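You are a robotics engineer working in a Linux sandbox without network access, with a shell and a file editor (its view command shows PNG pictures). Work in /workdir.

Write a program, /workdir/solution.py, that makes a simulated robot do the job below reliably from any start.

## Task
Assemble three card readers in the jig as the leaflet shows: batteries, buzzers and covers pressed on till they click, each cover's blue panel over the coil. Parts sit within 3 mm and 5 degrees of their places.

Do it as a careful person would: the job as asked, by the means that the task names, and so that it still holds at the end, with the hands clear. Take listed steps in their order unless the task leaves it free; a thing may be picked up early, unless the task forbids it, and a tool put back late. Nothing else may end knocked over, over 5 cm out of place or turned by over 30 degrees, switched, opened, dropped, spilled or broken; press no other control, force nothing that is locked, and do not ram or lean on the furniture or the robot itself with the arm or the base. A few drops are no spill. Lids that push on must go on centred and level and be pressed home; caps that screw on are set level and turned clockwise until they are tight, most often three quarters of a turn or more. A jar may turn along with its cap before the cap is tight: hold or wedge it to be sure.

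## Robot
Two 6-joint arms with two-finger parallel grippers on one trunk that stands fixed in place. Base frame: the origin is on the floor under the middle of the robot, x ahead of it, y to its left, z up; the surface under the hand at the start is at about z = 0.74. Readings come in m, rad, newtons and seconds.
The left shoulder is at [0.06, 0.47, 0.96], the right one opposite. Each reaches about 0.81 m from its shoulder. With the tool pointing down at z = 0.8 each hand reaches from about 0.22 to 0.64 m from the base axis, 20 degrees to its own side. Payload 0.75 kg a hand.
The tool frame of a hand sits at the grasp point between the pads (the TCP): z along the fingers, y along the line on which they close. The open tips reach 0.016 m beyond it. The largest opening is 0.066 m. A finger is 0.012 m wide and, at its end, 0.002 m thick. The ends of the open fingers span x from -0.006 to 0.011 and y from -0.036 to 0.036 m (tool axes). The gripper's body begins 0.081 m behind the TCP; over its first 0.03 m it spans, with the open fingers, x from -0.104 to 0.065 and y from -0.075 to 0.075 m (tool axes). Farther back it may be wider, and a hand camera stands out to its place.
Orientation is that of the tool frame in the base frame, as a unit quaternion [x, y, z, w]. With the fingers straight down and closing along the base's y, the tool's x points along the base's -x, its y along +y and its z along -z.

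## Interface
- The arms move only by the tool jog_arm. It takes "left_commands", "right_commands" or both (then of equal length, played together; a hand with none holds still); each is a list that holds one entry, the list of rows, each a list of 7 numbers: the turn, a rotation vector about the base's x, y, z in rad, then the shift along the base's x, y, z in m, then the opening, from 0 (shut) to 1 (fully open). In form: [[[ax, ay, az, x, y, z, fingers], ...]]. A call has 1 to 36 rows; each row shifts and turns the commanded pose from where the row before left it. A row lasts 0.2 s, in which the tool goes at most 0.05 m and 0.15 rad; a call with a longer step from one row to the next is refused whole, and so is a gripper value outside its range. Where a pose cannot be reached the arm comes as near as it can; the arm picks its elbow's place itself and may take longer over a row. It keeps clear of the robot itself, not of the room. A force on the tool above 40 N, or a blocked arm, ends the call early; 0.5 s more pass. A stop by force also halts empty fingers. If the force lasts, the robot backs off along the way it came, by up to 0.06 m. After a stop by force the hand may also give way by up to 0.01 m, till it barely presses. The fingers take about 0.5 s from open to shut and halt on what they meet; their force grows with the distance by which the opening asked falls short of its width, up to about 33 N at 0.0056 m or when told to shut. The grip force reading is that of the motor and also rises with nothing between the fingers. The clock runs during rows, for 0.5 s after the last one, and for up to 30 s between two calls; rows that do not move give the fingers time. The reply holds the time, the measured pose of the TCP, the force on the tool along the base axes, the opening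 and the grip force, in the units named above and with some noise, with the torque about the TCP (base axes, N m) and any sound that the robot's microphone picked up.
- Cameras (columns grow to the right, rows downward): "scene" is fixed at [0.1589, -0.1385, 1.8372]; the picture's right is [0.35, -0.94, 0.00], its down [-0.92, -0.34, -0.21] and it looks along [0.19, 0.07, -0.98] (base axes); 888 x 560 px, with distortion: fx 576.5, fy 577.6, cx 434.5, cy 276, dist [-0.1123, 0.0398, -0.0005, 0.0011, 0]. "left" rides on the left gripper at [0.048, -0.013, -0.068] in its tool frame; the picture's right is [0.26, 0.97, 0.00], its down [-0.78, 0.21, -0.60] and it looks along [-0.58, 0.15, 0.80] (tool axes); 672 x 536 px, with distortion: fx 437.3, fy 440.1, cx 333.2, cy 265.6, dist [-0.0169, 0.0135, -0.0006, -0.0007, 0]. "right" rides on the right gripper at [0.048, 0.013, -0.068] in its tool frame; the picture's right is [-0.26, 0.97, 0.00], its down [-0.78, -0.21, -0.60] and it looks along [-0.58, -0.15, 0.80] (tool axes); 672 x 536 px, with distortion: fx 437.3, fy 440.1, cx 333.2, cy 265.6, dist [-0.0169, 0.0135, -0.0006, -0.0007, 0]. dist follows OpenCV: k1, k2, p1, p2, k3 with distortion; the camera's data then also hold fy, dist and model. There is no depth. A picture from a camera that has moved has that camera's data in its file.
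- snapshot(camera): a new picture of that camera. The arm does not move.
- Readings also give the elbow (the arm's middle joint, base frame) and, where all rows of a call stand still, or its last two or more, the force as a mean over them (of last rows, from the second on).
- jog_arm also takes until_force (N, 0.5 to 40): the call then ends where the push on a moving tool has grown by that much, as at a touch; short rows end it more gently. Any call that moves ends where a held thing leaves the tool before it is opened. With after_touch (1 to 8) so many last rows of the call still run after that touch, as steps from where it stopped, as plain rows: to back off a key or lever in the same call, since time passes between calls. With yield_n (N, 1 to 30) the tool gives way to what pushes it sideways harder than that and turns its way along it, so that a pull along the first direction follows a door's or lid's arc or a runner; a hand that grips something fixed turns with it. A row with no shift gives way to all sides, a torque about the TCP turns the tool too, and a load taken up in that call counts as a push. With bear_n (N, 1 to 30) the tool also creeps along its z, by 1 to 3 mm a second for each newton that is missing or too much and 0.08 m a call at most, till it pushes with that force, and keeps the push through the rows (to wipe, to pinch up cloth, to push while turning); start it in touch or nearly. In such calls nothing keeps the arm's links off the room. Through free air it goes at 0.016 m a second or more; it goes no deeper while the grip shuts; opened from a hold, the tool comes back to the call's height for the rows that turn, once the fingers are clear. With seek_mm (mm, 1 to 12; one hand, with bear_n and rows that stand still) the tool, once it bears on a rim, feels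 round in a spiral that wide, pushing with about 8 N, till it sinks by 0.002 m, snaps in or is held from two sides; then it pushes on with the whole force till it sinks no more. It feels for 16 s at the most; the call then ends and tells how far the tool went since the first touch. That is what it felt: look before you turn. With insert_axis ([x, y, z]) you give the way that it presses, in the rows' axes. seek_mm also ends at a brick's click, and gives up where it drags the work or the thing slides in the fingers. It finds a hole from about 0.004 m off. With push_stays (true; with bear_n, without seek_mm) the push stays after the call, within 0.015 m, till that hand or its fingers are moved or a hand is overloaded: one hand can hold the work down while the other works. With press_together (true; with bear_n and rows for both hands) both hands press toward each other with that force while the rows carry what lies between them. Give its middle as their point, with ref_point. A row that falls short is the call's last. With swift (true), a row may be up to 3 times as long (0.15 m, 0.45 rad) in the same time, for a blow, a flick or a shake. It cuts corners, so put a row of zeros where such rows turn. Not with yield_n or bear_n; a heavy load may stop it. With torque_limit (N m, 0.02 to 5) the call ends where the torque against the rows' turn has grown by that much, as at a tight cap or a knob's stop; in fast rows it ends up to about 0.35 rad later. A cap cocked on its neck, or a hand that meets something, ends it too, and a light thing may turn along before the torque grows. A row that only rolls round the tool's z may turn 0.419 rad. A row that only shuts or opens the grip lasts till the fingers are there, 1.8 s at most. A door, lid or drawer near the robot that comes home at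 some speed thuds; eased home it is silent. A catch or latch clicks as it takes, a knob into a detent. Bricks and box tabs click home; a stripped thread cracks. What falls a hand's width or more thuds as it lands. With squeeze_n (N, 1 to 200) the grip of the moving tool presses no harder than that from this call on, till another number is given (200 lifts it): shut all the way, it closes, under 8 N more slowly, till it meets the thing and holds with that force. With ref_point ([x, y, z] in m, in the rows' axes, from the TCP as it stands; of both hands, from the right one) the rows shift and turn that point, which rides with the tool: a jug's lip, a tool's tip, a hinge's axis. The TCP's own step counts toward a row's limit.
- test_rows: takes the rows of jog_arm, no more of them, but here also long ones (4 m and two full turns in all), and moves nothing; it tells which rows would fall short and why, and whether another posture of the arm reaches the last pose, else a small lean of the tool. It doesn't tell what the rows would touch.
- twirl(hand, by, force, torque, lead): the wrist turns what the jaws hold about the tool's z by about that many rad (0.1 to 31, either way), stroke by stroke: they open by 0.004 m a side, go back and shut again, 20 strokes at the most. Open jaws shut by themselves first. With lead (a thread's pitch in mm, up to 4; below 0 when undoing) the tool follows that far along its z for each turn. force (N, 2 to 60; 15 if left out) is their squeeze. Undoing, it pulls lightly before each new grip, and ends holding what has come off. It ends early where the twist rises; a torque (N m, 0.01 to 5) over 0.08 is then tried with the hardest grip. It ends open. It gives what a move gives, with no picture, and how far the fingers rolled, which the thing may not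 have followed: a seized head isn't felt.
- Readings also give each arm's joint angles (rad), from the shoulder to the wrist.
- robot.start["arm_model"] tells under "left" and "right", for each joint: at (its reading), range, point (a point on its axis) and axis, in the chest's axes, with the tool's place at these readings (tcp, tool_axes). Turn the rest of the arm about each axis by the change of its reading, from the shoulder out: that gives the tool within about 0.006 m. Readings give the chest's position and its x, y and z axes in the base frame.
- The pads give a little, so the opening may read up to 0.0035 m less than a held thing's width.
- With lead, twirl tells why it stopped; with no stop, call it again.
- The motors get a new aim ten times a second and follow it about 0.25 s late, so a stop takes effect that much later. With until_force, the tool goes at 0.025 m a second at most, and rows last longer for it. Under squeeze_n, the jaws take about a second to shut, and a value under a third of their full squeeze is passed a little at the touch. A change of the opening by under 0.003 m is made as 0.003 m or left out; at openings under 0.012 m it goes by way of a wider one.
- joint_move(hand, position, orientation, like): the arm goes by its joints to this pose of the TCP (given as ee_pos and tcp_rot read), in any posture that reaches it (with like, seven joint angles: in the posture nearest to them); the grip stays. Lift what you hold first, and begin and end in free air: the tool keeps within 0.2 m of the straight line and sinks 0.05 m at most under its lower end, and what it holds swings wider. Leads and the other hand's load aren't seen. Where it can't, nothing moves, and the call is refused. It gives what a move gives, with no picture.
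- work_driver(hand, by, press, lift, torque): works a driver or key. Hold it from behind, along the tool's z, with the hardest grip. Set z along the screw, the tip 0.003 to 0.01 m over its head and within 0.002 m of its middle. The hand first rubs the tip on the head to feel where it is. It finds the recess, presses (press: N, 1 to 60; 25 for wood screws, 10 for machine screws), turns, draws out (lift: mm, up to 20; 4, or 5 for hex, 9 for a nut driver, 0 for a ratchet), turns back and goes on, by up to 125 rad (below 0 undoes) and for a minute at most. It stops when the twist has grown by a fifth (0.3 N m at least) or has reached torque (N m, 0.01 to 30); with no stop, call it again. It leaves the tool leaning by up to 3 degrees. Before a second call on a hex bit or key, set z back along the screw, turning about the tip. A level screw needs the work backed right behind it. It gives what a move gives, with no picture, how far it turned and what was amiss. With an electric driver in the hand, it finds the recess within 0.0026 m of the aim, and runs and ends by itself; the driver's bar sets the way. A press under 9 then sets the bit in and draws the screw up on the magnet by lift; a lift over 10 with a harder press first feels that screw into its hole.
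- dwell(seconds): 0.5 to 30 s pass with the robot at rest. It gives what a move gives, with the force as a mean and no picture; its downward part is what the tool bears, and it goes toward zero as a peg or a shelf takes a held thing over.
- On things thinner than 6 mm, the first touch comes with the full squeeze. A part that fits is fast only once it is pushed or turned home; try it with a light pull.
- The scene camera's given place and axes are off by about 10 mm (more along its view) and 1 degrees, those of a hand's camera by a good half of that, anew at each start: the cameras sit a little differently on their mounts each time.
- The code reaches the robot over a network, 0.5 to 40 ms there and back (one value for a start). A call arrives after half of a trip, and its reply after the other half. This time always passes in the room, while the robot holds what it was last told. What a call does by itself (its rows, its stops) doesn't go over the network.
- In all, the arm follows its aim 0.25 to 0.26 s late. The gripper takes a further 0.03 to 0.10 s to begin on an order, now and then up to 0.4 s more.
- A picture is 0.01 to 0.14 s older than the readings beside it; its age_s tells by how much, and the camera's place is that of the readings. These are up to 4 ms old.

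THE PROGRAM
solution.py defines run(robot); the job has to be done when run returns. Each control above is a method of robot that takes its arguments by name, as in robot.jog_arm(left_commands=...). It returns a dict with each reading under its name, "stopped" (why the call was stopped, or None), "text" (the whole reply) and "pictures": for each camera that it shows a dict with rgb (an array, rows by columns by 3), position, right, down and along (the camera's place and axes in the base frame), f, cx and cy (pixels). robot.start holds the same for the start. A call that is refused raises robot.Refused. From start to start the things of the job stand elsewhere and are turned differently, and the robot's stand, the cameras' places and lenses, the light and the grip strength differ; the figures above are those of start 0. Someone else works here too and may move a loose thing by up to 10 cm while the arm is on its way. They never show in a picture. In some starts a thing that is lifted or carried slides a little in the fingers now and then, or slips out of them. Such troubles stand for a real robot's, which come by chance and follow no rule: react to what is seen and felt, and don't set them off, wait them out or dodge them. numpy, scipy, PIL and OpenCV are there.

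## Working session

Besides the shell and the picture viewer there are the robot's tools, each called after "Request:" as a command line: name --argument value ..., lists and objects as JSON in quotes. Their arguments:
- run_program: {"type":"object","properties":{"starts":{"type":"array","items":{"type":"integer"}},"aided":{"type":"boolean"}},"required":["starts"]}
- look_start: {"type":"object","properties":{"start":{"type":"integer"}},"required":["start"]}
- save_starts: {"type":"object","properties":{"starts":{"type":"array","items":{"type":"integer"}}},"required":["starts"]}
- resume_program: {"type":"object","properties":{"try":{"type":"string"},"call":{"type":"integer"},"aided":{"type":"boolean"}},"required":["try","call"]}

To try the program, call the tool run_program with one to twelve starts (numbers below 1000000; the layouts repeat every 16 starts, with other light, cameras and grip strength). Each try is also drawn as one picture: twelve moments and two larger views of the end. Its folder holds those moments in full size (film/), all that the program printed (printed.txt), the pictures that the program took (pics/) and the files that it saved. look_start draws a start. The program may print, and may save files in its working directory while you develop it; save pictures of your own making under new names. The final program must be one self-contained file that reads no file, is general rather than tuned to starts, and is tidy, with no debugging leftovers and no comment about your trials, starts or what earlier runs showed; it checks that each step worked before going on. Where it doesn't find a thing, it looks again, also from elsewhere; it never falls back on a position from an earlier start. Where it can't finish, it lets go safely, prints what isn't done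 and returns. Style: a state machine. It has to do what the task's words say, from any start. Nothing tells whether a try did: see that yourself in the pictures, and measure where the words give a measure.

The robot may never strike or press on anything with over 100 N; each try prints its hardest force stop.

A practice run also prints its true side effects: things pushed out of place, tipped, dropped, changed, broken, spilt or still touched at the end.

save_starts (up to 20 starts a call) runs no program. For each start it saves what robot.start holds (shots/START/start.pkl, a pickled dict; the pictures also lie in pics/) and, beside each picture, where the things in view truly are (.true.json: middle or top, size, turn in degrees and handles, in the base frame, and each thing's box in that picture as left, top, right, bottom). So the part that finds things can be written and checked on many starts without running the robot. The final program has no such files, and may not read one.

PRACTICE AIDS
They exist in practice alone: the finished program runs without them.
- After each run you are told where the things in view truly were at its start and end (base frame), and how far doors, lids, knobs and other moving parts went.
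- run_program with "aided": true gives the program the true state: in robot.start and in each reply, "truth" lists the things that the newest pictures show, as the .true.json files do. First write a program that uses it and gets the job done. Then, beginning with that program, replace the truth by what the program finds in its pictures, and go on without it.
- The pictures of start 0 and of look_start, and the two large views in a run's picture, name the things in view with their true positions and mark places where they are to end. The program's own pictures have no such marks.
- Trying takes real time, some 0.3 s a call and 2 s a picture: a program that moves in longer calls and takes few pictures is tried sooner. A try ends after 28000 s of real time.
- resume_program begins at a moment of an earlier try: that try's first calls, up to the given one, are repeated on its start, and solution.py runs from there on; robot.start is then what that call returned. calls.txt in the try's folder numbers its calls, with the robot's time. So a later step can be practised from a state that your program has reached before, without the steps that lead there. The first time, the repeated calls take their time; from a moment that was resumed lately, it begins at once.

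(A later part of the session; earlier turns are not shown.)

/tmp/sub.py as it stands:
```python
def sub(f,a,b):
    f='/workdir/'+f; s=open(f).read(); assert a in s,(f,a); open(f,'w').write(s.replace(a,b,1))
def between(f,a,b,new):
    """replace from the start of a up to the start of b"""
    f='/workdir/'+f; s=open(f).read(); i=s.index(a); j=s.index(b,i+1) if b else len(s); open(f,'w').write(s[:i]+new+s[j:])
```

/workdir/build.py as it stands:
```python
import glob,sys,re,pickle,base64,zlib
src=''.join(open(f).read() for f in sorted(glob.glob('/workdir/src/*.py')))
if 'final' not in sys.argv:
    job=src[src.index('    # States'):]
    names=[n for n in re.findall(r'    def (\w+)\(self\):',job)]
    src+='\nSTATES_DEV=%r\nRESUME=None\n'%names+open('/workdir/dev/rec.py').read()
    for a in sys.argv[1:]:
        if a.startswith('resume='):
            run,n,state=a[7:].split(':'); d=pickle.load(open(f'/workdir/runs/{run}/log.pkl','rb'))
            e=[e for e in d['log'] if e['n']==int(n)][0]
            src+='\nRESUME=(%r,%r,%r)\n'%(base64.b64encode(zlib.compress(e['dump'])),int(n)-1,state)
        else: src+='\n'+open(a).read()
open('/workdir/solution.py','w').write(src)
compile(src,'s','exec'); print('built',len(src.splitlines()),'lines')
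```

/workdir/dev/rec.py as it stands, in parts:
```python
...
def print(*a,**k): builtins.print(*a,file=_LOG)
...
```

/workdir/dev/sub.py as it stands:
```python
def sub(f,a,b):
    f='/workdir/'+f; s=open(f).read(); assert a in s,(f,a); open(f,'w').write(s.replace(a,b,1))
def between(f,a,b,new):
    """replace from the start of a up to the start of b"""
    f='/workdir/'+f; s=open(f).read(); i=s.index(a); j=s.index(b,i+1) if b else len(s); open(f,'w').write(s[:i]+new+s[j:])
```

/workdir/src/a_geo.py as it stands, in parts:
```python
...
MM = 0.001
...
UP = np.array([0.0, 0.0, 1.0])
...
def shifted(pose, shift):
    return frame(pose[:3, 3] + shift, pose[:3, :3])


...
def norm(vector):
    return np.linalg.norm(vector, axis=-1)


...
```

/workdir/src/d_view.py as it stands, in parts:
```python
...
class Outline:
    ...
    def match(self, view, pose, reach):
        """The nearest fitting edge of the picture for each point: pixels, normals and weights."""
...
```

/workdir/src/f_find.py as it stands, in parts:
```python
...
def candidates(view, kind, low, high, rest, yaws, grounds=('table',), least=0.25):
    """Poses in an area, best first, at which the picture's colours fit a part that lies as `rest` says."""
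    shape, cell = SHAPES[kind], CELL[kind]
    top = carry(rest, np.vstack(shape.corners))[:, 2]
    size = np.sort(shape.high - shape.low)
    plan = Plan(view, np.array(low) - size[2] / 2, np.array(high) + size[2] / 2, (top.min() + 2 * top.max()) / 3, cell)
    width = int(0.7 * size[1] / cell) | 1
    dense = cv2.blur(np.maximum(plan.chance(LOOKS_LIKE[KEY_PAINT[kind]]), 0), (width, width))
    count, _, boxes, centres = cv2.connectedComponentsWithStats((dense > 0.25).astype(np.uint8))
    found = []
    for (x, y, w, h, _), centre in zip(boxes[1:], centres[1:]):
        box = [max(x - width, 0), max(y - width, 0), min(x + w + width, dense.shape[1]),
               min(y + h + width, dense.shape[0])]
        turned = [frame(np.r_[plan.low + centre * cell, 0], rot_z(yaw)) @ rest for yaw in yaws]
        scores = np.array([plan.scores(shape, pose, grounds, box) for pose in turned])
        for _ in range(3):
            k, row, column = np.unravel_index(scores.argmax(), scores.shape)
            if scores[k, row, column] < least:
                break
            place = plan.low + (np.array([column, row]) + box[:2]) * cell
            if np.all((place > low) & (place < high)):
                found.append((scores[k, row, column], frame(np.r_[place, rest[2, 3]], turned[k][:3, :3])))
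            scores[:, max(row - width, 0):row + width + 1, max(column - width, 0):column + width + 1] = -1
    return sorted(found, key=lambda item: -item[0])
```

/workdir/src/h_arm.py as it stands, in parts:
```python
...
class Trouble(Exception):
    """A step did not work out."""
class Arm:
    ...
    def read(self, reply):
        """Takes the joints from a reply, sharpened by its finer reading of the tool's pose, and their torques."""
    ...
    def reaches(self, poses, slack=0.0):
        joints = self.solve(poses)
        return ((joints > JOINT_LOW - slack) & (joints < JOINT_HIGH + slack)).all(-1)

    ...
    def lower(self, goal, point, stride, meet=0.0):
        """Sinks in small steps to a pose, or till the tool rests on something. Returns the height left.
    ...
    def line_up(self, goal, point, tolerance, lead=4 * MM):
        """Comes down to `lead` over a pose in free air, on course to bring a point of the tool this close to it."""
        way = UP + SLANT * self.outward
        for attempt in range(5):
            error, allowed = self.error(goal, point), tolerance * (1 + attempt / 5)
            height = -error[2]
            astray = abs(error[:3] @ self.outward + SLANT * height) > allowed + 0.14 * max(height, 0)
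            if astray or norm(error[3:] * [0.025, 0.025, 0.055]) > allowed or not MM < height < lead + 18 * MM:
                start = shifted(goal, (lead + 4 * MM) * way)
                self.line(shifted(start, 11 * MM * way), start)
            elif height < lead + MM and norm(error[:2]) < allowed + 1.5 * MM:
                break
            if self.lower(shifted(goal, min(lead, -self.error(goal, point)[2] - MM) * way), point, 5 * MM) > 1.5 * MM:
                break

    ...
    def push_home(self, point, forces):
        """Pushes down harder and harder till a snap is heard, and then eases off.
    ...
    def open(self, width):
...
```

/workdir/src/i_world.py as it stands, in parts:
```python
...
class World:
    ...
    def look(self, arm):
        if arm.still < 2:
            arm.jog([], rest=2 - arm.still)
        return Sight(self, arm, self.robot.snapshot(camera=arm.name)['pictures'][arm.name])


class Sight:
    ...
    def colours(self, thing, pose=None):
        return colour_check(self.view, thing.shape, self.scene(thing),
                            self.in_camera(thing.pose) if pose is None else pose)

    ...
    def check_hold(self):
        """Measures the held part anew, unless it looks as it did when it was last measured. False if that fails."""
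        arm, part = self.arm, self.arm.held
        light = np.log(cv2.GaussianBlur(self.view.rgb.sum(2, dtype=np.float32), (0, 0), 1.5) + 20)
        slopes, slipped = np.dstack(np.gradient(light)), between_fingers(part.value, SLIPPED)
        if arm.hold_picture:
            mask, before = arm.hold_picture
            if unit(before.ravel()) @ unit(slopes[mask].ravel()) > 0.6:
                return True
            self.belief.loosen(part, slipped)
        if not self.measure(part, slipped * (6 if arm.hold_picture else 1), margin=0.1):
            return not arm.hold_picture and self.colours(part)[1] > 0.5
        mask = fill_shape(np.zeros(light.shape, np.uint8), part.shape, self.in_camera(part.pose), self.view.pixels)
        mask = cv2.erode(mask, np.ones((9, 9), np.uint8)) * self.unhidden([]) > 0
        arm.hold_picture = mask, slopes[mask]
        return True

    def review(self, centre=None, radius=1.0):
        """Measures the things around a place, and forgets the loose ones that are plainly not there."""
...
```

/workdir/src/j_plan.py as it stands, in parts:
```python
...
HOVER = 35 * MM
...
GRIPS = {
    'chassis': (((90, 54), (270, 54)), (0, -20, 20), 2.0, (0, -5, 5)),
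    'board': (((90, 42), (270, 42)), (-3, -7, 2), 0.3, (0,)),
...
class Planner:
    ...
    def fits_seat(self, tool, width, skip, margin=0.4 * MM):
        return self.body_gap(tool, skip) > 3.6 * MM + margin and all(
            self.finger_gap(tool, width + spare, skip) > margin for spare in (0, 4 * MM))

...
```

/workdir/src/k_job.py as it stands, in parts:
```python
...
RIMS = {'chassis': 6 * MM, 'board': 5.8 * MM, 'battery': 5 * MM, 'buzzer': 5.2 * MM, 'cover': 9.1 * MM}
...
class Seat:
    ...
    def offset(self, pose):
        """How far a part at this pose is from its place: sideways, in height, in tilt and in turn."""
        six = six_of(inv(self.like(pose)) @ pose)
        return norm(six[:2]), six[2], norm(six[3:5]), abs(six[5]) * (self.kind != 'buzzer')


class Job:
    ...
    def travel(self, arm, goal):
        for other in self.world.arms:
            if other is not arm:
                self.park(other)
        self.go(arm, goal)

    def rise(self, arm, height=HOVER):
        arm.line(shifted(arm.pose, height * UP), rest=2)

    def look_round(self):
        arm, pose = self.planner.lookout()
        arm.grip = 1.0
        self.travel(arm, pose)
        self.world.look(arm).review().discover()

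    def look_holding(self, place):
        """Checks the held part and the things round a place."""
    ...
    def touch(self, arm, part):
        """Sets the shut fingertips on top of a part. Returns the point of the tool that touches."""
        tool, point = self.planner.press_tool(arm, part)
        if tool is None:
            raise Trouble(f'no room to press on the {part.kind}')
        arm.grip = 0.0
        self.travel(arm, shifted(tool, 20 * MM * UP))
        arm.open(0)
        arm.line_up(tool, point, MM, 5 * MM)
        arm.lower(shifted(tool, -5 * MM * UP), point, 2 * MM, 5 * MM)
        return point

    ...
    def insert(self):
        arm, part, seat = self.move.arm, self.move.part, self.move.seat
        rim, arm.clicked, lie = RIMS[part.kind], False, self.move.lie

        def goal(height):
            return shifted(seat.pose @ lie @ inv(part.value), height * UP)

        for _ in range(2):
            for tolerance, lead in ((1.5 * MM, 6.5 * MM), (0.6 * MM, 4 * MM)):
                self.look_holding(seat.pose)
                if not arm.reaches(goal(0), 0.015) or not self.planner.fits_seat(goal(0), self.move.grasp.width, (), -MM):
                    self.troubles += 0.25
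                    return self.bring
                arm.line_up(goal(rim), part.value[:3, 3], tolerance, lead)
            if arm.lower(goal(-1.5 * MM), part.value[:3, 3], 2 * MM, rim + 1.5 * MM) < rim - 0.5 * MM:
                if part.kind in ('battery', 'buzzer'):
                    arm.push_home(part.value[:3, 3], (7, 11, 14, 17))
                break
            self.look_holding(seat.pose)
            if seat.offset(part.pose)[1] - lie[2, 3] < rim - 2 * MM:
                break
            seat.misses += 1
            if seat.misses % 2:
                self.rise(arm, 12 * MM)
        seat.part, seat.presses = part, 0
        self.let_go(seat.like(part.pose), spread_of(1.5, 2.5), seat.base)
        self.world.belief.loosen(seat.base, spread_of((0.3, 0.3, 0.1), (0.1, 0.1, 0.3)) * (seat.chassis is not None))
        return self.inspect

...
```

View /workdir/v/z7.png

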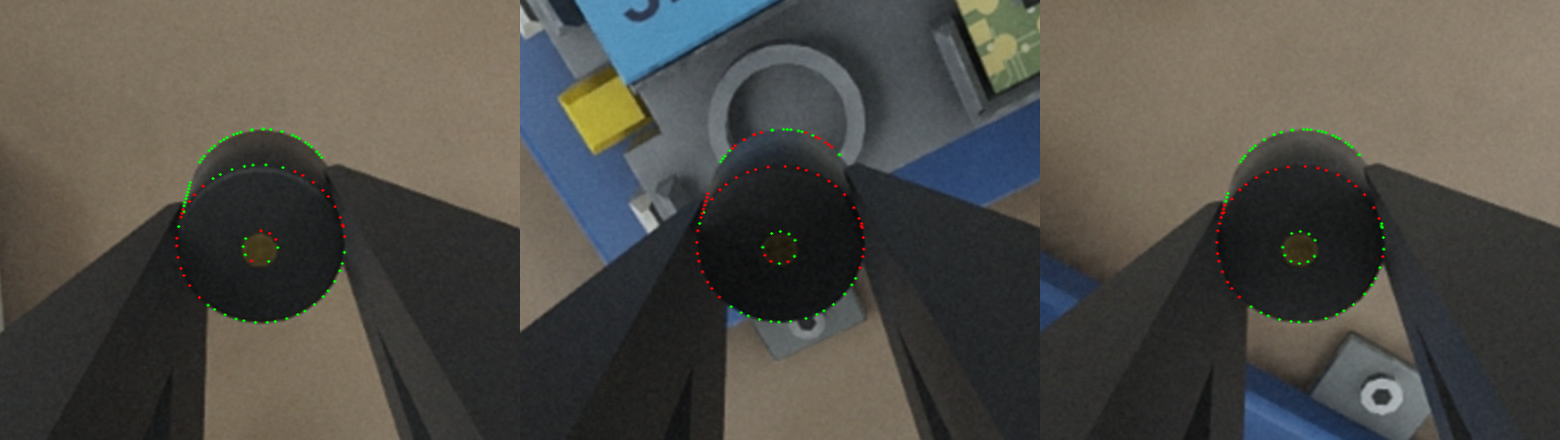

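```bash
cd /workdir; export OMP_NUM_THREADS=1 OPENBLAS_NUM_THREADS=1; python3 - <<'E'
exec(open('dev/sub.py').read())
sub('src/i_world.py',"return not arm.hold_picture and self.colours(part)[1] > 0.5","return self.colours(part)[1] > (0.8 if arm.hold_picture else 0.5)")
between('src/k_job.py','''        for _ in range(2):
            for tolerance''','''        seat.part, seat.presses = part, 0''','''        for _ in range(3):
            for tolerance, lead in ((1.5 * MM, 6.5 * MM), (0.6 * MM, 4 * MM)):
                self.look_holding(seat.pose)
                if not arm.reaches(goal(0), 0.015) or not self.planner.fits_seat(goal(0), width, (), -MM):
                    self.troubles += 0.25
                    return self.bring
                arm.line_up(goal(rim), part.value[:3, 3], tolerance, lead)
            if arm.lower(goal(-1.5 * MM), part.value[:3, 3], 2 * MM, rim + 1.5 * MM) < 4.6 * MM:
                if part.kind in ('battery', 'buzzer'):
                    arm.push_home(part.value[:3, 3], (7, 11, 14, 17))
                break
            self.look_holding(seat.pose)
            side, height, _, _ = seat.offset(part.pose)
            if side < 2.5 * MM and height - lie[2, 3] < 3.2 * MM:
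                break
            seat.misses += 1
            if seat.misses % 3:
                self.rise(arm, 12 * MM)
''')
sub('src/k_job.py',"rim, arm.clicked, lie = RIMS[part.kind], False, self.move.lie","rim, lie, width, arm.clicked = RIMS[part.kind], self.move.lie, self.move.grasp.width, False")
sub('src/h_arm.py','''            if astray or norm(''','''            astray |= attempt == 0 and self.slack[2] > 0.009
            if astray or norm(''')
sub('src/h_arm.py','''        """Comes down to `lead` over a pose in free air, on course to bring a point of the tool this close to it."""''','''        """Comes down to `lead` over a pose in free air, on course to bring a point of the tool this close to it.

        It starts anew from above when it is off course, or when the elbow has too much play open to steer."""''')
E
grep -l -E "left the (tool|fingers)|thud" runs/*/log.txt runs/*/printed.txt 2>/dev/null; grep -h -E "heard" runs/01[259]*/log.txt | sed -E "s/.*heard: ([a-z ,]*).*/\1/" | sort | uniq -c; grep -H -E "left the (tool|fingers)" runs/*/log.txt | grep -v '    #' | cut -c1-140; grep -H -E "^    held" runs/01[259]*/log.txt | awk -F'[][]' '{split($2,a," "); if (a[1]*a[1]+a[3]*a[3]>6 || a[5]*a[5]>16) print}' | cut -c6-110
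```

```text
runs/015_start11/log.txt
runs/019_start27/log.txt
runs/012_start8/printed.txt
runs/015_start11/printed.txt
runs/019_start27/printed.txt
      1 pop
    127 snap
runs/015_start11/log.txt:set_down: the chassis left the fingers
runs/019_start27/log.txt:bring: the right arm was stopped: stopped in row 5 (right hand): the held thing left the tool; the commanded pose i
015_start11/log.txt:    held #489 q0.81 n86 s2 [ 1.5  0.2 -2.7 -1.1 -2.4 -0.9]
015_start12/log.txt:    held #89 q0.69 n2142 s1 [-0.0 -0.1 -2.6 -0.1  0.2 -0.3]
015_start12/log.txt:    held #237 q0.67 n627 s20 [ 0.2  0.5  1.2 -0.1 -5.1 -0.4]
015_start12/log.txt:    held #378 q0.81 n159 s1 [ 0.1  0.1 -2.7  0.1 -1.1 -0.1]
015_start15/log.txt:    held #140 q0.74 n2076 s3 [ 0.0  0.3 -5.6 -0.2 -0.3 -0.3]
015_start15/log.txt:    held #212 q0.62 n639 s18 [ 0.1  0.4  1.5 -0.4 -4.6  0.7]
015_start15/log.txt:    held #600 q0.81 n90 s0 [ 0.2 -0.1 -2.5 -0.1  0.3 -0.1]
015_start3/log.txt:    held #166 q0.63 n1863 s4 [-0.0  1.3 -5.8 -2.0  0.1  0.1]
015_start3/log.txt:    held #818 q0.88 n498 s21 [-1.2 -0.2  0.5  0.1  5.4 -0.2]
015_start6/log.txt:    held #46 q0.66 n1230 s4 [-0.1 -0.4 -5.2 -2.7  0.7  0.1]
015_start6/log.txt:    held #163 q0.85 n1338 s4 [ 0.1 -0.4 -6.3  0.0 -0.5 -0.3]
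015_start6/log.txt:    held #345 q0.58 n615 s2 [-0.1 -0.6 -4.0  0.8  0.1 -0.3]
015_start6/log.txt:    held #666 q0.85 n561 s1 [ 0.2  0.1 -2.5  0.2 -0.7 -0.4]
015_start6/log.txt:    held #802 q1.00 n700 s33 [-1.7  1.0  0.4  0.4  6.6 -0.1]
019_start13/log.txt:    held #770 q0.91 n490 s24 [-1.4 -0.3 -0.4 -0.2  5.7 -0.2]
019_start2/log.txt:    held #228 q0.79 n451 s65 [ 0.2  0.6  3.0  0.3 -8.8 -0.3]
019_start27/log.txt:    held #38 q0.67 n1394 s15 [-0.0  1.1 -0.1  1.0  4.3 -0.9]
019_start27/log.txt:    held #70 q0.59 n1508 s2 [ 0.1  0.0 -3.8  0.5 -0.3  0.3]
019_start27/log.txt:    held #201 q0.73 n1405 s6 [-0.1 -0.1 -6.6 -5.1  0.3 -0.1]
019_start27/log.txt:    held #328 q0.65 n506 s25 [ 0.1 -0.1  1.3 -0.9 -5.5 -0.2]
019_start28/log.txt:    held #369 q0.76 n169 s4 [-0.1 -0.1 -0.1  0.0  4.2  0.1]
019_start28/log.txt:    held #438 q0.77 n156 s7 [ 1.1  0.4  0.8  1.3 -4.3 -0.8]
019_start30/log.txt:    held #140 q0.66 n1477 s2 [-0.0 -0.2 -3.9 -1.9  0.1  0.1]
019_start30/log.txt:    held #846 q0.89 n496 s21 [ 1.3  0.3 -0.2 -0.2 -5.3  0.1]
019_start5/log.txt:    held #183 q0.76 n536 s15 [ 0.1  0.6  1.1 -0.1 -4.5 -0.2]
019_start9/log.txt:    held #121 q0.62 n1829 s19 [-0.5  1.1  0.3 -0.2  5.1  0.4]
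019_start9/log.txt:    held #191 q0.77 n436 s19 [ 0.0  0.4  1.4 -0.2 -4.8 -0.1]
```

```bash
cd /workdir; python3 - <<'E'
import re,glob
for f in sorted(glob.glob('runs/01[259]*/log.txt')):
    st=None; kind=None; out=[]; n=0
    for l in open(f):
        m=re.match(r'\[#(\d+) (\d+)s.*\] (\w+) ?(.*)',l)
        if m:
            st=m[3]
            if st=='APPROACH': kind=m[4].split()[1][:4]
            if st=='BRING': n+=1
        m=re.match(r'\s+held #(\d+) .*\[(.*)\]',l)
        if m and st!='GRIP':
            v=list(map(float,m[2].split()))
            if (v[0]**2+v[1]**2+v[2]**2)**.5>1.2: out.append('%d:%s %s z%.1f x%.1f r%.0f,%.0f'%(n,kind,st[:3],v[2],v[0],v[3],v[4]))
    print(f.split('/')[1],n,out)
E
./pl 015_start11 | grep -B12 -A12 "left the fingers" | cut -c1-150
```

```text
015_start10 18 []
015_start11 22 ['13:batt INS z-2.7 x1.5 r-1,-2']
015_start12 18 ['2:chas SET z-2.6 x-0.0 r-0,0', '10:batt INS z-2.7 x0.1 r0,-1', '18:cove INS z-1.8 x-0.0 r-2,-0']
015_start14 24 []
015_start15 20 ['3:chas SET z-5.6 x0.0 r-0,-0', '14:buzz SET z-2.5 x0.2 r-0,0']
015_start3 18 ['4:chas INS z-5.8 x-0.0 r-2,0']
015_start6 18 ['1:chas INS z-5.2 x-0.1 r-3,1', '4:chas SET z-6.3 x0.1 r0,-0', '9:boar INS z-4.0 x-0.1 r1,0', '16:cove INS z-2.5 x0.2 r0,-1']
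015_start7 12 ['9:boar SET z-2.3 x-0.0 r-0,-0']
019_start13 20 []
019_start2 20 []
019_start23 12 []
019_start27 21 ['2:chas INS z-3.8 x0.1 r0,-0', '5:chas SET z-6.6 x-0.1 r-5,0']
019_start28 20 []
019_start30 21 ['3:chas INS z-3.9 x-0.0 r-2,0']
019_start5 17 []
019_start9 19 []
[#92 126s] APPROACH left chas(334,208) pitch 0 -> spot [340.0 40.0] cost 6.5
 look #95 l: chas q0.78 s1, boar q0.58 s0, boar q0.81 s2
[#95 135s] GRIP 
 lower 6 h-0.4 [-0.8 0.8 0.4 0.3 0.4 0.1]
 lower 1 h-0.3 [-0.4 0.6 0.3 0.2 0.2 0.2]
 lower 7 h0.2 [-0.3 0.2 -0.2 0.5 0.4 0.4]
 open 0.0 -> 52.6
 line [-0.6 0.3 -1.5 0.2 0.4 -0.0]
 held #114 q0.68 n2010 s0 [-0.2 -0.1 0.2 0.6 0.4 0.2]
 look #114 l: chas q0.68 s0, boar q0.56 s1
[#114 151s] BRING 
[#115 154s] SET_DOWN 
set_down: the chassis left the fingers
[#115 154s] RECOVER 
 forget chas(335,41)
 unseen #120 jig(557,-140)
 look #120 l: boar q0.80 s1, boar q0.60 s2, batt q1.00 s0, buzz q0.91 s0
 new chas(332,41) chas q0.77 s0
[#120 158s] PREVIEW 
 look #123 r: jig q0.88 s2
[#123 170s] APPROACH right chas(333,41) pitch -10 -> nest 1 cost 0.1
 look #126 r: chas q0.69 s1
[#126 180s] GRIP 
 lower 6 h-0.6 [0.2 0.3 0.6 -1.4 0.6 0.1]
 unseen #134 chas(333,41)
```

```bash
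cd /workdir; export OMP_NUM_THREADS=1 OPENBLAS_NUM_THREADS=1; python3 - <<'E'
exec(open('dev/sub.py').read())
sub('src/j_plan.py',"'chassis': (((90, 54), (270, 54)), (0, -20, 20), 2.0,","'chassis': (((90, 54), (270, 54)), (0, -20, 20), 1.4,")
sub('src/k_job.py','''        arm.grip = 1.0
        self.travel(arm, shifted(tool, HOVER * UP))
        self.world.look(arm).review(seat.pose''','''        if tool is None:
            raise Trouble(f'something is in the way of {seat}')
        arm.grip = 1.0
        self.travel(arm, shifted(tool, HOVER * UP))
        self.world.look(arm).review(seat.pose''')
E
python3 build.py
```

```text
built 2275 lines
```

Request:
run_program --starts '[39,17,20,24,26,29,31,32,35,37,44,43]' --aided true

```text
start 39: the program ran to its end; ended at 598 s after 436 calls; force stops 0; side effects: none; picture: runs/020_start39/film.png
truly, at the start (base frame, m): reader chassis middle [0.512, 0.063, 0.749], turned 76.0 degrees; reader board middle [0.36, 0.18, 0.756], turned -90.0 degrees; reader chassis middle [0.493, 0.196, 0.749], turned -167.0 degrees; reader board middle [0.363, 0.1, 0.756], turned -88.0 degrees; reader chassis middle [0.612, 0.252, 0.749], turned 39.0 degrees; reader board middle [0.363, 0.022, 0.756], turned -86.0 degrees; battery pack middle [0.337, -0.133, 0.747], turned 150.0 degrees; buzzer middle [0.385, -0.131, 0.747], turned 159.0 degrees; reader cover middle [0.433, -0.347, 0.75], turned -121.0 degrees; battery pack middle [0.329, -0.065, 0.747], turned -107.0 degrees; buzzer middle [0.489, -0.446, 0.747], turned -66.0 degrees; reader cover middle [0.374, -0.564, 0.75], turned -89.0 degrees; battery pack middle [0.636, -0.398, 0.747], turned 71.0 degrees; buzzer middle [0.325, -0.288, 0.747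], turned -74.0 degrees; reader cover middle [0.499, -0.561, 0.75], turned 180.0 degrees; leaflet middle [0.672, -0.104, 0.887], turned -87.0 degrees
truly, at the end (base frame, m): reader chassis middle [0.544, -0.033, 0.771], turned -86.0 degrees; reader board middle [0.53, -0.23, 0.774], turned -90.0 degrees; reader chassis middle [0.508, -0.14, 0.766], turned -90.0 degrees; reader board middle [0.565, -0.032, 0.78], turned -86.0 degrees; reader chassis middle [0.508, -0.23, 0.766], turned -90.0 degrees; reader board middle [0.531, -0.14, 0.774], turned -90.0 degrees; battery pack middle [0.337, -0.133, 0.747], turned 150.0 degrees; buzzer middle [0.385, -0.131, 0.747], turned 159.0 degrees; reader cover middle [0.433, -0.347, 0.75], turned -121.0 degrees; battery pack middle [0.329, -0.065, 0.747], turned -107.0 degrees; buzzer middle [0.489, -0.446, 0.747], turned -66.0 degrees; reader cover middle [0.374, -0.564, 0.75], turned -89.0 degrees; battery pack middle [0.636, -0.398, 0.747], turned 71.0 degrees; buzzer middle [0.325, -0.288, 0.747], turned -74.0 degrees; reader cover middle [0.499, -0.561, 0.75], turned 180.0 degrees
inspect: the board of reader 1 does not show in its place
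Not done: the board of reader 1, the battery of reader 1, the battery of reader 2, the battery of reader 3, th
END t=598 calls=436 cpu=97

start 17: the program ran to its end; ended at 940 s after 795 calls; force stops 0; side effects: none; picture: runs/020_start17/film.png
truly, at the start (base frame, m): reader chassis middle [0.518, 0.267, 0.749], turned -90.0 degrees; reader board middle [0.363, 0.378, 0.756], turned -93.0 degrees; reader chassis middle [0.483, 0.368, 0.749], turned -95.0 degrees; reader board middle [0.363, 0.3, 0.756], turned -88.0 degrees; reader chassis middle [0.559, 0.546, 0.749], turned 1.0 degrees; reader board middle [0.366, 0.223, 0.756], turned -85.0 degrees; battery pack middle [0.267, 0.079, 0.747], turned 162.0 degrees; buzzer middle [0.318, 0.044, 0.747], turned 108.0 degrees; reader cover middle [0.509, -0.177, 0.75], turned -76.0 degrees; battery pack middle [0.375, 0.12, 0.747], turned 39.0 degrees; buzzer middle [0.579, -0.346, 0.747], turned -68.0 degrees; reader cover middle [0.327, -0.109, 0.75], turned 72.0 degrees; battery pack middle [0.585, -0.266, 0.747], turned 100.0 degrees; buzzer middle [0.427, -0.296, 0.747], turned -155.0 degrees; reader cover middle [0.387, -0.392, 0.75], turned 35.0 degrees; leaflet middle [0.685, 0.058, 0.887], turned -89.0 degrees
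truly, at the end (base frame, m): reader chassis middle [0.507, -0.03, 0.766], turned -90.0 degrees; reader chassis middle [0.508, 0.15, 0.766], turned -90.0 degrees; reader chassis middle [0.509, 0.059, 0.766], turned -90.0 degrees; reader cover middle [0.509, 0.059, 0.777], turned -90.0 degrees; reader cover middle [0.507, -0.03, 0.777], turned -90.0 degrees; reader cover middle [0.508, 0.15, 0.777], turned -90.0 degrees; untested board middle [0.306, -0.746, 0.777], turned -90.0 degrees; untested board middle [0.41, -0.746, 0.777], turned -90.0 degrees; untested board middle [0.306, -0.82, 0.777], turned -90.0 degrees; small board tray middle [0.358, -0.82, 0.772], turned -90.0 degrees; untested board middle [0.41, -0.82, 0.777], turned -90.0 degrees
All three card readers are assembled.
END t=940 calls=795 cpu=85

start 20: the program ran to its end; ended at 1044 s after 822 calls; force stops 0; side effects: none; picture: runs/020_start20/film.png
truly, at the start (base frame, m): reader chassis middle [0.692, 0.456, 0.749], turned 142.0 degrees; reader board middle [0.413, 0.278, 0.756], turned -93.0 degrees; reader chassis middle [0.638, 0.239, 0.749], turned -126.0 degrees; reader board middle [0.413, 0.2, 0.756], turned -88.0 degrees; reader chassis middle [0.474, 0.398, 0.749], turned -9.0 degrees; reader board middle [0.413, 0.123, 0.756], turned -89.0 degrees; battery pack middle [0.487, -0.341, 0.747], turned -8.0 degrees; buzzer middle [0.514, -0.473, 0.747], turned 136.0 degrees; reader cover middle [0.428, -0.529, 0.75], turned 134.0 degrees; battery pack middle [0.436, 0.042, 0.747], turned -156.0 degrees; buzzer middle [0.453, -0.431, 0.747], turned 52.0 degrees; reader cover middle [0.604, -0.421, 0.75], turned 5.0 degrees; battery pack middle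 [0.333, 0.162, 0.747], turned 160.0 degrees; buzzer middle [0.332, -0.037, 0.747], turned 162.0 degrees; reader cover middle [0.481, -0.258, 0.75], turned 94.0 degrees; leaflet middle [0.722, -0.071, 0.887], turned -88.0 degrees
truly, at the end (base frame, m): reader chassis middle [0.559, -0.039, 0.766], turned -90.0 degrees; reader chassis middle [0.558, -0.13, 0.766], turned -90.0 degrees; reader chassis middle [0.558, 0.051, 0.766], turned -90.0 degrees; reader cover middle [0.559, -0.039, 0.777], turned -90.0 degrees; reader cover middle [0.558, -0.13, 0.777], turned -90.0 degrees; reader cover middle [0.558, 0.051, 0.777], turned -90.0 degrees; untested board middle [0.356, -0.846, 0.777], turned -90.0 degrees
All three card readers are assembled.
END t=1044 calls=822 cpu=102

start 24: the program ran to its end; ended at 875 s after 746 calls; force stops 0; side effects: none; picture: runs/020_start24/film.png
truly, at the start (base frame, m): reader chassis middle [0.432, 0.275, 0.749], turned 78.0 degrees; reader board middle [0.313, 0.383, 0.756], turned -92.0 degrees; reader chassis middle [0.472, 0.372, 0.749], turned -85.0 degrees; reader board middle [0.313, 0.3, 0.756], turned -88.0 degrees; reader chassis middle [0.6, 0.511, 0.749], turned -149.0 degrees; reader board middle [0.311, 0.219, 0.756], turned -90.0 degrees; battery pack middle [0.245, 0.147, 0.747], turned 95.0 degrees; buzzer middle [0.523, -0.384, 0.747], turned 10.0 degrees; reader cover middle [0.559, -0.248, 0.75], turned -60.0 degrees; battery pack middle [0.401, -0.153, 0.747], turned 6.0 degrees; buzzer middle [0.316, -0.101, 0.747], turned -136.0 degrees; reader cover middle [0.328, -0.195, 0.75], turned 168.0 degrees; battery pack middle [0.249, -0.013, 0.747], turned 146.0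 degrees; buzzer middle [0.593, -0.373, 0.747], turned -29.0 degrees; reader cover middle [0.319, -0.334, 0.75], turned 85.0 degrees; leaflet middle [0.613, 0.06, 0.887], turned -89.0 degrees
truly, at the end (base frame, m): reader chassis middle [0.458, 0.06, 0.766], turned -90.0 degrees; reader chassis middle [0.459, -0.029, 0.766], turned -90.0 degrees; reader cover middle [0.459, 0.149, 0.777], turned -90.0 degrees; reader cover middle [0.459, -0.029, 0.777], turned -90.0 degrees; reader cover middle [0.458, 0.06, 0.777], turned -90.0 degrees; untested board middle [0.36, -0.746, 0.777], turned -90.0 degrees; untested board middle [0.256, -0.82, 0.777], turned -90.0 degrees; untested board middle [0.36, -0.82, 0.777], turned -90.0 degrees; small board tray middle [0.308, -0.82, 0.772], turned -90.0 degrees
All three card readers are assembled.
END t=875 calls=746 cpu=82

start 26: the program ran to its end; ended at 942 s after 796 calls; force stops 0; side effects: none; picture: runs/020_start26/film.png
truly, at the start (base frame, m): reader chassis middle [0.433, 0.235, 0.749], turned 80.0 degrees; reader board middle [0.313, 0.326, 0.756], turned -93.0 degrees; reader chassis middle [0.571, 0.305, 0.749], turned -94.0 degrees; reader board middle [0.313, 0.25, 0.756], turned -88.0 degrees; reader chassis middle [0.515, 0.422, 0.749], turned -44.0 degrees; reader board middle [0.313, 0.172, 0.756], turned -86.0 degrees; battery pack middle [0.358, -0.19, 0.747], turned 128.0 degrees; buzzer middle [0.497, -0.17, 0.747], turned -103.0 degrees; reader cover middle [0.362, -0.342, 0.75], turned 134.0 degrees; battery pack middle [0.318, -0.006, 0.747], turned 43.0 degrees; buzzer middle [0.231, -0.056, 0.747], turned -126.0 degrees; reader cover middle [0.534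, -0.273, 0.75], turned 47.0 degrees; battery pack middle [0.304, 0.082, 0.747], turned 18.0 degrees; reader cover middle [0.439, -0.455, 0.75], turned -100.0 degrees; leaflet middle [0.627, 0.028, 0.887], turned -93.0 degrees
truly, at the end (base frame, m): reader chassis middle [0.458, 0.1, 0.766], turned -90.0 degrees; reader chassis middle [0.459, -0.079, 0.766], turned -90.0 degrees; reader chassis middle [0.458, 0.01, 0.766], turned -90.0 degrees; reader cover middle [0.458, 0.01, 0.777], turned -90.0 degrees; reader cover middle [0.458, 0.1, 0.777], turned -90.0 degrees; reader cover middle [0.459, -0.079, 0.777], turned -90.0 degrees; untested board middle [0.256, -0.796, 0.777], turned -90.0 degrees; untested board middle [0.36, -0.796, 0.777], turned -90.0 degrees; untested board middle [0.256, -0.87, 0.777], turned -90.0 degrees; untested board middle [0.36, -0.87, 0.777], turned -90.0 degrees
grip: the buzzer is not under the hand
All three card readers are assembled.
END t=942 calls=796 cpu=88

start 29: the program ran to its end; ended at 1015 s after 844 calls; force stops 0; side effects: none; picture: runs/020_start29/film.png
truly, at the start (base frame, m): reader chassis middle [0.531, 0.189, 0.749], turned -125.0 degrees; reader board middle [0.363, 0.278, 0.756], turned -93.0 degrees; reader chassis middle [0.447, 0.386, 0.749], turned 69.0 degrees; reader board middle [0.363, 0.2, 0.756], turned -88.0 degrees; reader chassis middle [0.62, 0.383, 0.749], turned 126.0 degrees; reader board middle [0.363, 0.122, 0.756], turned -86.0 degrees; battery pack middle [0.402, -0.046, 0.747], turned 23.0 degrees; buzzer middle [0.493, -0.236, 0.747], turned 78.0 degrees; reader cover middle [0.66, -0.372, 0.75], turned 4.0 degrees; battery pack middle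 [0.451, -0.351, 0.747], turned -137.0 degrees; buzzer middle [0.533, -0.392, 0.747], turned -105.0 degrees; reader cover middle [0.312, -0.326, 0.75], turned -174.0 degrees; battery pack middle [0.29, 0.041, 0.747], turned -107.0 degrees; buzzer middle [0.38, 0.014, 0.747], turned -170.0 degrees; reader cover middle [0.331, -0.46, 0.75], turned 99.0 degrees; leaflet middle [0.688, 0.041, 0.887], turned -90.0 degrees
truly, at the end (base frame, m): reader chassis middle [0.508, -0.13, 0.766], turned -90.0 degrees; reader chassis middle [0.509, 0.049, 0.766], turned -90.0 degrees; reader chassis middle [0.508, -0.04, 0.766], turned -90.0 degrees; reader cover middle [0.509, 0.049, 0.777], turned -90.0 degrees; reader cover middle [0.508, -0.04, 0.777], turned -90.0 degrees; reader cover middle [0.508, -0.13, 0.777], turned -90.0 degrees; untested board middle [0.306, -0.846, 0.777], turned -90.0 degrees; untested board middle [0.41, -0.846, 0.777], turned -90.0 degrees
grip: the buzzer is not under the hand
All three card readers are assembled.
END t=1015 calls=844 cpu=101

start 31: the program ran to its end; ended at 1046 s after 825 calls; force stops 0; side effects: none; picture: runs/020_start31/film.png
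truly, at the start (base frame, m): reader chassis middle [0.514, 0.18, 0.749], turned 104.0 degrees; reader board middle [0.36, 0.277, 0.756], turned -93.0 degrees; reader chassis middle [0.519, 0.274, 0.749], turned -96.0 degrees; reader board middle [0.363, 0.2, 0.756], turned -88.0 degrees; reader chassis middle [0.543, 0.414, 0.749], turned 21.0 degrees; reader board middle [0.363, 0.122, 0.756], turned -86.0 degrees; battery pack middle [0.375, -0.17, 0.747], turned 162.0 degrees; buzzer middle [0.348, 0.004, 0.747], turned 120.0 degrees; reader cover middle [0.342, -0.254, 0.75], turned -119.0 degrees; battery pack middle [0.287, 0.153, 0.747], turned -76.0 degrees; buzzer middle [0.348, -0.108, 0.747], turned -73.0 degrees; reader cover middle [0.626, -0.353, 0.75], turned -48.0 degrees; battery pack middle [0.293, 0.009, 0.747], turned -143.0 degrees; buzzer middle [0.405, -0.075, 0.747], turned -105.0 degrees; reader cover middle [0.431, -0.393, 0.75], turned 43.0 degrees; leaflet middle [0.673, -0.041, 0.887], turned -88.0 degrees
truly, at the end (base frame, m): reader chassis middle [0.508, -0.129, 0.766], turned -90.0 degrees; reader chassis middle [0.508, -0.04, 0.766], turned -90.0 degrees; reader chassis middle [0.509, 0.049, 0.766], turned -90.0 degrees; reader cover middle [0.509, 0.049, 0.777], turned -90.0 degrees; reader cover middle [0.508, -0.04, 0.777], turned -90.0 degrees; reader cover middle [0.508, -0.129, 0.777], turned -90.0 degrees; untested board middle [0.306, -0.846, 0.777], turned -90.0 degrees; untested board middle [0.41, -0.846, 0.777], turned -90.0 degrees
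All three card readers are assembled.
END t=1046 calls=825 cpu=107

start 32: the program ran to its end; ended at 1319 s after 1084 calls; force stops 0; side effects: none; picture: runs/020_start32/film.png
truly, at the start (base frame, m): reader chassis middle [0.518, 0.172, 0.749], turned -83.0 degrees; reader board middle [0.363, 0.278, 0.756], turned -93.0 degrees; reader chassis middle [0.552, 0.274, 0.749], turned -108.0 degrees; reader board middle [0.363, 0.2, 0.756], turned -88.0 degrees; reader chassis middle [0.467, 0.373, 0.749], turned 82.0 degrees; reader board middle [0.363, 0.122, 0.756], turned -86.0 degrees; battery pack middle [0.336, -0.122, 0.747], turned -59.0 degrees; buzzer middle [0.326, -0.181, 0.747], turned 144.0 degrees; reader cover middle [0.477, -0.244, 0.75], turned -94.0 degrees; battery pack middle [0.342, -0.309, 0.747], turned -17.0 degrees; buzzer middle [0.327, -0.075, 0.747], turned -95.0 degrees; reader cover middle [0.472, -0.375, 0.75], turned -76.0 degrees; battery pack middle [0.379, -0.014, 0.747], turned -133.0 degrees; buzzer middle [0.385, -0.43, 0.747], turned -81.0 degrees; reader cover middle [0.613, -0.454, 0.75], turned -86.0 degrees; leaflet middle [0.669, -0.013, 0.887], turned -94.0 degrees
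truly, at the end (base frame, m): reader chassis middle [0.507, 0.05, 0.766], turned -90.0 degrees; reader chassis middle [0.507, -0.04, 0.766], turned -90.0 degrees; reader chassis middle [0.508, -0.13, 0.766], turned -90.0 degrees; reader cover middle [0.507, 0.05, 0.777], turned -90.0 degrees; reader cover middle [0.508, -0.13, 0.777], turned -90.0 degrees; reader cover middle [0.507, -0.04, 0.777], turned -90.0 degrees; untested board middle [0.306, -0.846, 0.777], turned -90.0 degrees; untested board middle [0.41, -0.846, 0.777], turned -90.0 degrees
grip: the battery is not under the hand
grip: the battery is not under the hand
grip: the battery is not under the hand
All three card readers are assembled.
END t=1319 calls=1084 cpu=118

start 35: the program ran to its end; ended at 952 s after 795 calls; force stops 0; side effects: none; picture: runs/020_start35/film.png
truly, at the start (base frame, m): reader chassis middle [0.478, 0.229, 0.749], turned -115.0 degrees; reader board middle [0.363, 0.328, 0.756], turned -93.0 degrees; reader chassis middle [0.656, 0.354, 0.749], turned 111.0 degrees; reader board middle [0.361, 0.253, 0.756], turned -91.0 degrees; reader chassis middle [0.489, 0.448, 0.749], turned 119.0 degrees; reader board middle [0.36, 0.166, 0.756], turned -89.0 degrees; battery pack middle [0.292, -0.146, 0.747], turned 101.0 degrees; buzzer middle [0.351, 0.036, 0.747], turned -84.0 degrees; reader cover middle [0.399, -0.167, 0.75], turned 76.0 degrees; battery pack middle [0.39, -0.029, 0.747], turned -112.0 degrees; buzzer middle [0.376, 0.082, 0.747], turned -61.0 degrees; reader cover middle [0.639, -0.299, 0.75], turned 2.0 degrees; battery pack middle [0.372, -0.25, 0.747], turned -86.0 degrees; buzzer middle [0.417, -0.349, 0.747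], turned -63.0 degrees; reader cover middle [0.478, -0.454, 0.75], turned 109.0 degrees; leaflet middle [0.666, 0.025, 0.887], turned -89.0 degrees
truly, at the end (base frame, m): reader chassis middle [0.508, 0.009, 0.766], turned -90.0 degrees; reader chassis middle [0.508, -0.08, 0.766], turned -90.0 degrees; reader chassis middle [0.508, 0.1, 0.766], turned -90.0 degrees; reader cover middle [0.508, -0.08, 0.777], turned -90.0 degrees; reader cover middle [0.508, 0.1, 0.777], turned -90.0 degrees; reader cover middle [0.508, 0.009, 0.777], turned -90.0 degrees
All three card readers are assembled.
END t=952 calls=795 cpu=86

start 37: the program ran to its end; ended at 1078 s after 922 calls; force stops 0; side effects: none; picture: runs/020_start37/film.png
truly, at the start (base frame, m): reader chassis middle [0.29, 0.105, 0.749], turned -2.0 degrees; reader board middle [0.362, 0.231, 0.756], turned -98.0 degrees; reader chassis middle [0.396, 0.386, 0.749], turned 109.0 degrees; reader board middle [0.363, 0.15, 0.756], turned -88.0 degrees; reader chassis middle [0.535, 0.257, 0.749], turned -128.0 degrees; reader board middle [0.363, 0.072, 0.756], turned -86.0 degrees; battery pack middle [0.296, -0.105, 0.747], turned 92.0 degrees; buzzer middle [0.585, -0.302, 0.747], turned -30.0 degrees; reader cover middle [0.507, -0.288, 0.75], turned -29.0 degrees; battery pack middle [0.331, -0.182, 0.747], turned -68.0 degrees; buzzer middle [0.487, -0.519, 0.747], turned -47.0 degrees; reader cover middle [0.424, -0.4, 0.75], turned -92.0 degrees; battery pack middle [0.467, 0.101, 0.747], turned -139.0 degrees; buzzer middle [0.402, -0.115, 0.747], turned -145.0 degrees; reader cover middle [0.612, -0.465, 0.75], turned -80.0 degrees; leaflet middle [0.687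, -0.097, 0.887], turned -90.0 degrees
truly, at the end (base frame, m): reader chassis middle [0.507, -0.09, 0.766], turned -90.0 degrees; reader board middle [0.53, -0.18, 0.774], turned -89.0 degrees; reader chassis middle [0.508, 0.0, 0.766], turned -90.0 degrees; reader board middle [0.53, 0.0, 0.774], turned -91.0 degrees; reader chassis middle [0.508, -0.18, 0.766], turned -90.0 degrees; reader board middle [0.53, -0.09, 0.774], turned -90.0 degrees; battery pack middle [0.478, -0.168, 0.774], turned 91.0 degrees; buzzer middle [0.476, -0.013, 0.773], turned -9.0 degrees; reader cover middle [0.508, -0.18, 0.777], turned -90.0 degrees; battery pack middle [0.477, -0.078, 0.774], turned -90.0 degrees; buzzer middle [0.476, -0.193, 0.773], turned -3.0 degrees; reader cover middle [0.508, 0.0, 0.777], turned -90.0 degrees; battery pack middle [0.478, 0.012, 0.774], turned 89.0 degrees; reader cover middle [0.507, -0.09, 0.777], turned -90.0 degrees
insert: the battery has turned in the fingers
grip: the fingers did not close on the cover
All three card readers are assembled.
END t=1078 calls=922 cpu=103

start 44: the program ran to its end; ended at 559 s after 404 calls; force stops 0; side effects: none; picture: runs/020_start44/film.png
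truly, at the start (base frame, m): reader chassis middle [0.465, 0.137, 0.749], turned 43.0 degrees; reader board middle [0.313, 0.228, 0.756], turned -93.0 degrees; reader chassis middle [0.54, 0.307, 0.749], turned 64.0 degrees; reader board middle [0.313, 0.15, 0.756], turned -88.0 degrees; reader chassis middle [0.376, 0.33, 0.749], turned -56.0 degrees; reader board middle [0.313, 0.072, 0.756], turned -86.0 degrees; battery pack middle [0.349, -0.029, 0.747], turned 157.0 degrees; buzzer middle [0.41, -0.304, 0.747], turned -168.0 degrees; reader cover middle [0.439, -0.565, 0.75], turned -96.0 degrees; battery pack middle [0.248, -0.005, 0.747], turned -172.0 degrees; buzzer middle [0.34, -0.079, 0.747], turned -11.0 degrees; reader cover middle [0.328, -0.446, 0.75], turned -70.0 degrees; battery pack middle [0.332, -0.154, 0.747], turned 169.0 degrees; buzzer middle [0.493, -0.305, 0.747], turned -164.0 degrees; reader cover middle [0.605, -0.489, 0.75], turned 98.0 degrees; leaflet middle [0.632, -0.09, 0.887], turned -90.0 degrees
truly, at the end (base frame, m): reader chassis middle [0.457, -0.09, 0.766], turned -90.0 degrees; reader board middle [0.48, -0.18, 0.774], turned -90.0 degrees; reader chassis middle [0.458, -0.18, 0.766], turned -90.0 degrees; reader board middle [0.48, -0.001, 0.774], turned -90.0 degrees; reader chassis middle [0.458, 0.0, 0.766], turned -90.0 degrees; reader board middle [0.48, -0.09, 0.774], turned -90.0 degrees; battery pack middle [0.349, -0.029, 0.747], turned 157.0 degrees; buzzer middle [0.41, -0.304, 0.747], turned -168.0 degrees; reader cover middle [0.439, -0.565, 0.75], turned -96.0 degrees; battery pack middle [0.248, -0.005, 0.747], turned -171.0 degrees; buzzer middle [0.34, -0.079, 0.747], turned -11.0 degrees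; reader cover middle [0.328, -0.446, 0.75], turned -70.0 degrees; battery pack middle [0.332, -0.154, 0.747], turned 169.0 degrees; buzzer middle [0.493, -0.305, 0.747], turned -164.0 degrees; reader cover middle [0.605, -0.489, 0.75], turned 98.0 degrees
bring: the right arm was stopped: stopped in row 14 (right hand): the held thing left the tool; the commanded 
Not done: the board of reader 3, the battery of reader 1, the battery of reader 2, the battery of reader 3, th
END t=559 calls=404 cpu=90

start 43: the program ran to its end; ended at 1036 s after 855 calls; force stops 0; side effects: none; picture: runs/020_start43/film.png
truly, at the start (base frame, m): reader chassis middle [0.466, 0.288, 0.749], turned 17.0 degrees; reader board middle [0.413, 0.18, 0.756], turned -97.0 degrees; reader chassis middle [0.637, 0.138, 0.749], turned -105.0 degrees; reader board middle [0.413, 0.1, 0.756], turned -88.0 degrees; reader chassis middle [0.332, 0.205, 0.749], turned 6.0 degrees; reader board middle [0.413, 0.022, 0.756], turned -86.0 degrees; battery pack middle [0.526, 0.097, 0.747], turned 91.0 degrees; buzzer middle [0.452, -0.149, 0.747], turned -117.0 degrees; reader cover middle [0.383, -0.365, 0.75], turned 155.0 degrees; battery pack middle [0.346, -0.101, 0.747], turned 94.0 degrees; buzzer middle [0.537, -0.339, 0.747], turned 36.0 degrees; reader cover middle [0.396, -0.546, 0.75], turned -176.0 degrees; battery pack middle [0.482, 0.045, 0.747], turned 34.0 degrees; buzzer middle [0.534, -0.566, 0.747], turned -38.0 degrees; reader cover middle [0.501, -0.427, 0.75], turned 16.0 degrees; leaflet middle [0.732, -0.14, 0.887], turned -90.0 degrees
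truly, at the end (base frame, m): reader chassis middle [0.558, -0.23, 0.766], turned -90.0 degrees; reader chassis middle [0.558, -0.05, 0.766], turned -90.0 degrees; reader chassis middle [0.558, -0.14, 0.766], turned -90.0 degrees; battery pack middle [0.528, -0.037, 0.775], turned 90.0 degrees; reader cover middle [0.558, -0.14, 0.777], turned -90.0 degrees; reader cover middle [0.558, -0.05, 0.777], turned -90.0 degrees; reader cover middle [0.558, -0.23, 0.777], turned -90.0 degrees
All three card readers are assembled.
END t=1036 calls=855 cpu=108
```

```bash
cd /workdir; export OMP_NUM_THREADS=1 OPENBLAS_NUM_THREADS=1; ./pl 020_start39 | grep -B42 -A8 "does not show" | cut -c1-170; echo .....;  ./pl 020_start44 | grep -B16 -A8 "bring: the" | cut -c1-170
```

```text
 held #250 q0.67 n617 s2 [-0.1 0.4 0.4 0.0 1.4 -0.0]
 look #250 r: boar q0.67 s2, boar q0.78 s0
[#250 334s] BRING 
[#251 336s] INSERT 
 look #252 r: jig q0.87 s0, chas q0.61 s1, chas q0.80 s1, chas q0.78 s1
 line [0.9 1.0 3.1 0.3 -0.4 -0.1]
 lower 1 h0.3 [-0.2 0.3 -0.3 0.1 -0.2 -0.1]
 look #256 r: jig q0.87 s0, chas q0.67 s1, chas q0.84 s0
 lower 1 h-0.4 [0.3 0.4 0.4 0.3 -0.1 -0.2]
 lower 7 h2.1 [-1.0 -0.6 -2.2 0.1 0.0 -0.1]
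 line [0.8 1.2 2.4 -0.0 0.2 -0.2]
[#266 349s] INSPECT 
 look #267 r: chas q0.65 s0, boar q0.87 s0, jig q0.86 s0, chas q0.76 s1
 offset [-0.5 0.5 0.6 -0.3 -0.1 0.0]
[#267 349s] APPROACH right boar(363,98) pitch 40 -> nest 0 cost 4.9
 look #270 r: boar q0.69 s3
[#270 359s] GRIP 
 lower 5 h0.1 [0.4 0.6 -0.1 -0.2 -0.2 0.2]
 lower 1 h-1.6 [0.4 1.5 1.6 0.1 -0.1 0.2]
 lower 4 h-0.2 [-0.3 2.9 0.2 0.1 -0.2 0.2]
 open 0.0 -> 40.8
 line [0.9 0.9 3.2 0.1 -0.3 0.4]
 held #285 q0.64 n633 s44 [0.1 0.6 2.3 -0.1 -7.3 0.8]
 look #285 r: boar q0.64 s44
[#285 371s] BRING 
[#286 373s] INSERT 
 look #287 r: jig q0.76 s2, boar q0.73 s2
 line [-0.3 0.6 2.9 0.3 -0.1 0.0]
 lower 1 h-0.1 [-0.2 0.3 0.1 0.3 -0.1 -0.1]
 look #291 r: jig q0.56 s1, boar q0.74 s2
 lower 1 h-0.6 [0.1 0.6 0.6 0.5 -0.2 -0.0]
 lower 8 h1.7 [-0.9 -0.3 -1.6 0.1 0.0 -0.1]
 open 46.0 -> 47.2
 line [-0.0 0.6 4.2 0.3 -0.2 0.5]
[#302 386s] INSPECT 
 unseen #303 chas(508,-51)
 unseen #303 boar(530,-51)
 unseen #305 chas(508,-51)
 unseen #305 boar(530,-51)
 unseen #307 chas(508,-51)
 unseen #307 boar(530,-51)
 forget boar(530,-51)
inspect: the board of reader 1 does not show in its place
[#308 392s] RECOVER 
 #309 None ['heard: thud']
 look #310 r: leaf q1.00 s1
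[#310 392s] SEARCH 
 unseen #312 chas(507,-52)
 look #312 r: leaf q0.86 s3, jig q0.68 s1, chas q0.67 s2, chas q0.65 s0, boar q0.90 s1, batt q0.92 s0, batt q0.95 s1, buzz q0.75 s0
[#312 397s] SEARCH 
 unseen #314 chas(507,-51)
.....
 lower 5 h2.3 [0.7 -0.0 -2.3 -0.0 0.1 0.4]
 line [0.6 -0.3 0.4 -0.4 -0.1 -0.2]
 look #316 l: boar q0.75 s2, batt q0.87 s0, batt q1.00 s0, buzz q0.87 s0
[#316 404s] APPROACH right boar(289,-69) pitch 0 -> nest 2 cost 0.0
 look #319 r: boar q0.82 s2, batt q1.00 s2, buzz q0.91 s1
[#319 413s] GRIP 
 line [1.8 -1.6 -0.5 -0.2 -0.1 -0.1]
 lower 2 h-0.1 [-0.6 0.9 0.1 0.1 -0.3 -0.1]
 lower 1 h0.2 [-0.7 0.5 -0.2 0.0 -0.5 -0.1]
 lower 5 h-0.3 [0.4 0.7 0.3 0.3 -0.7 -0.1]
 open 0.0 -> 41.0
 line [0.1 -1.6 -0.3 -0.0 -0.2 0.0]
 held #333 q0.58 n628 s1 [-0.1 0.1 -0.1 -0.5 -0.8 -0.3]
 look #333 r: boar q0.58 s1, batt q1.00 s0, buzz q0.92 s0
[#333 424s] BRING 
 #334 stopped in row 14 (right hand): the held thing left the tool; the commanded pose is now the measured one ['stopped in row 14 (right hand): the held thing left the t
bring: the right arm was stopped: stopped in row 14 (right hand): the held thing left the tool; the commanded pose is now the measured one
[#334 429s] RECOVER 
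 forget boar(483,-176)
 unseen #339 chas(464,-175)
 look #339 r: leaf q1.00 s0, jig q0.81 s3, boar q0.73 s1, buzz q0.88 s0
[#339 433s] SEARCH 
 look #341 r: leaf q1.00 s1, jig q0.79 s2, chas q0.62 s3, chas q0.68 s0, boar q0.86 s1, cove q0.99 s1, batt q1.00 s1, batt q1.00 s0, buzz q0.79 s0, buzz q0.92 s0, buzz q0
[#341 437s] SEARCH 
 look #343 r: leaf q1.00 s2, jig q0.78 s1, chas q0.72 s0, chas q0.58 s1, chas q0.72 s0, boar q0.89 s1, boar q0.80 s1, batt q1.00 s0, buzz q1.00 s0
```

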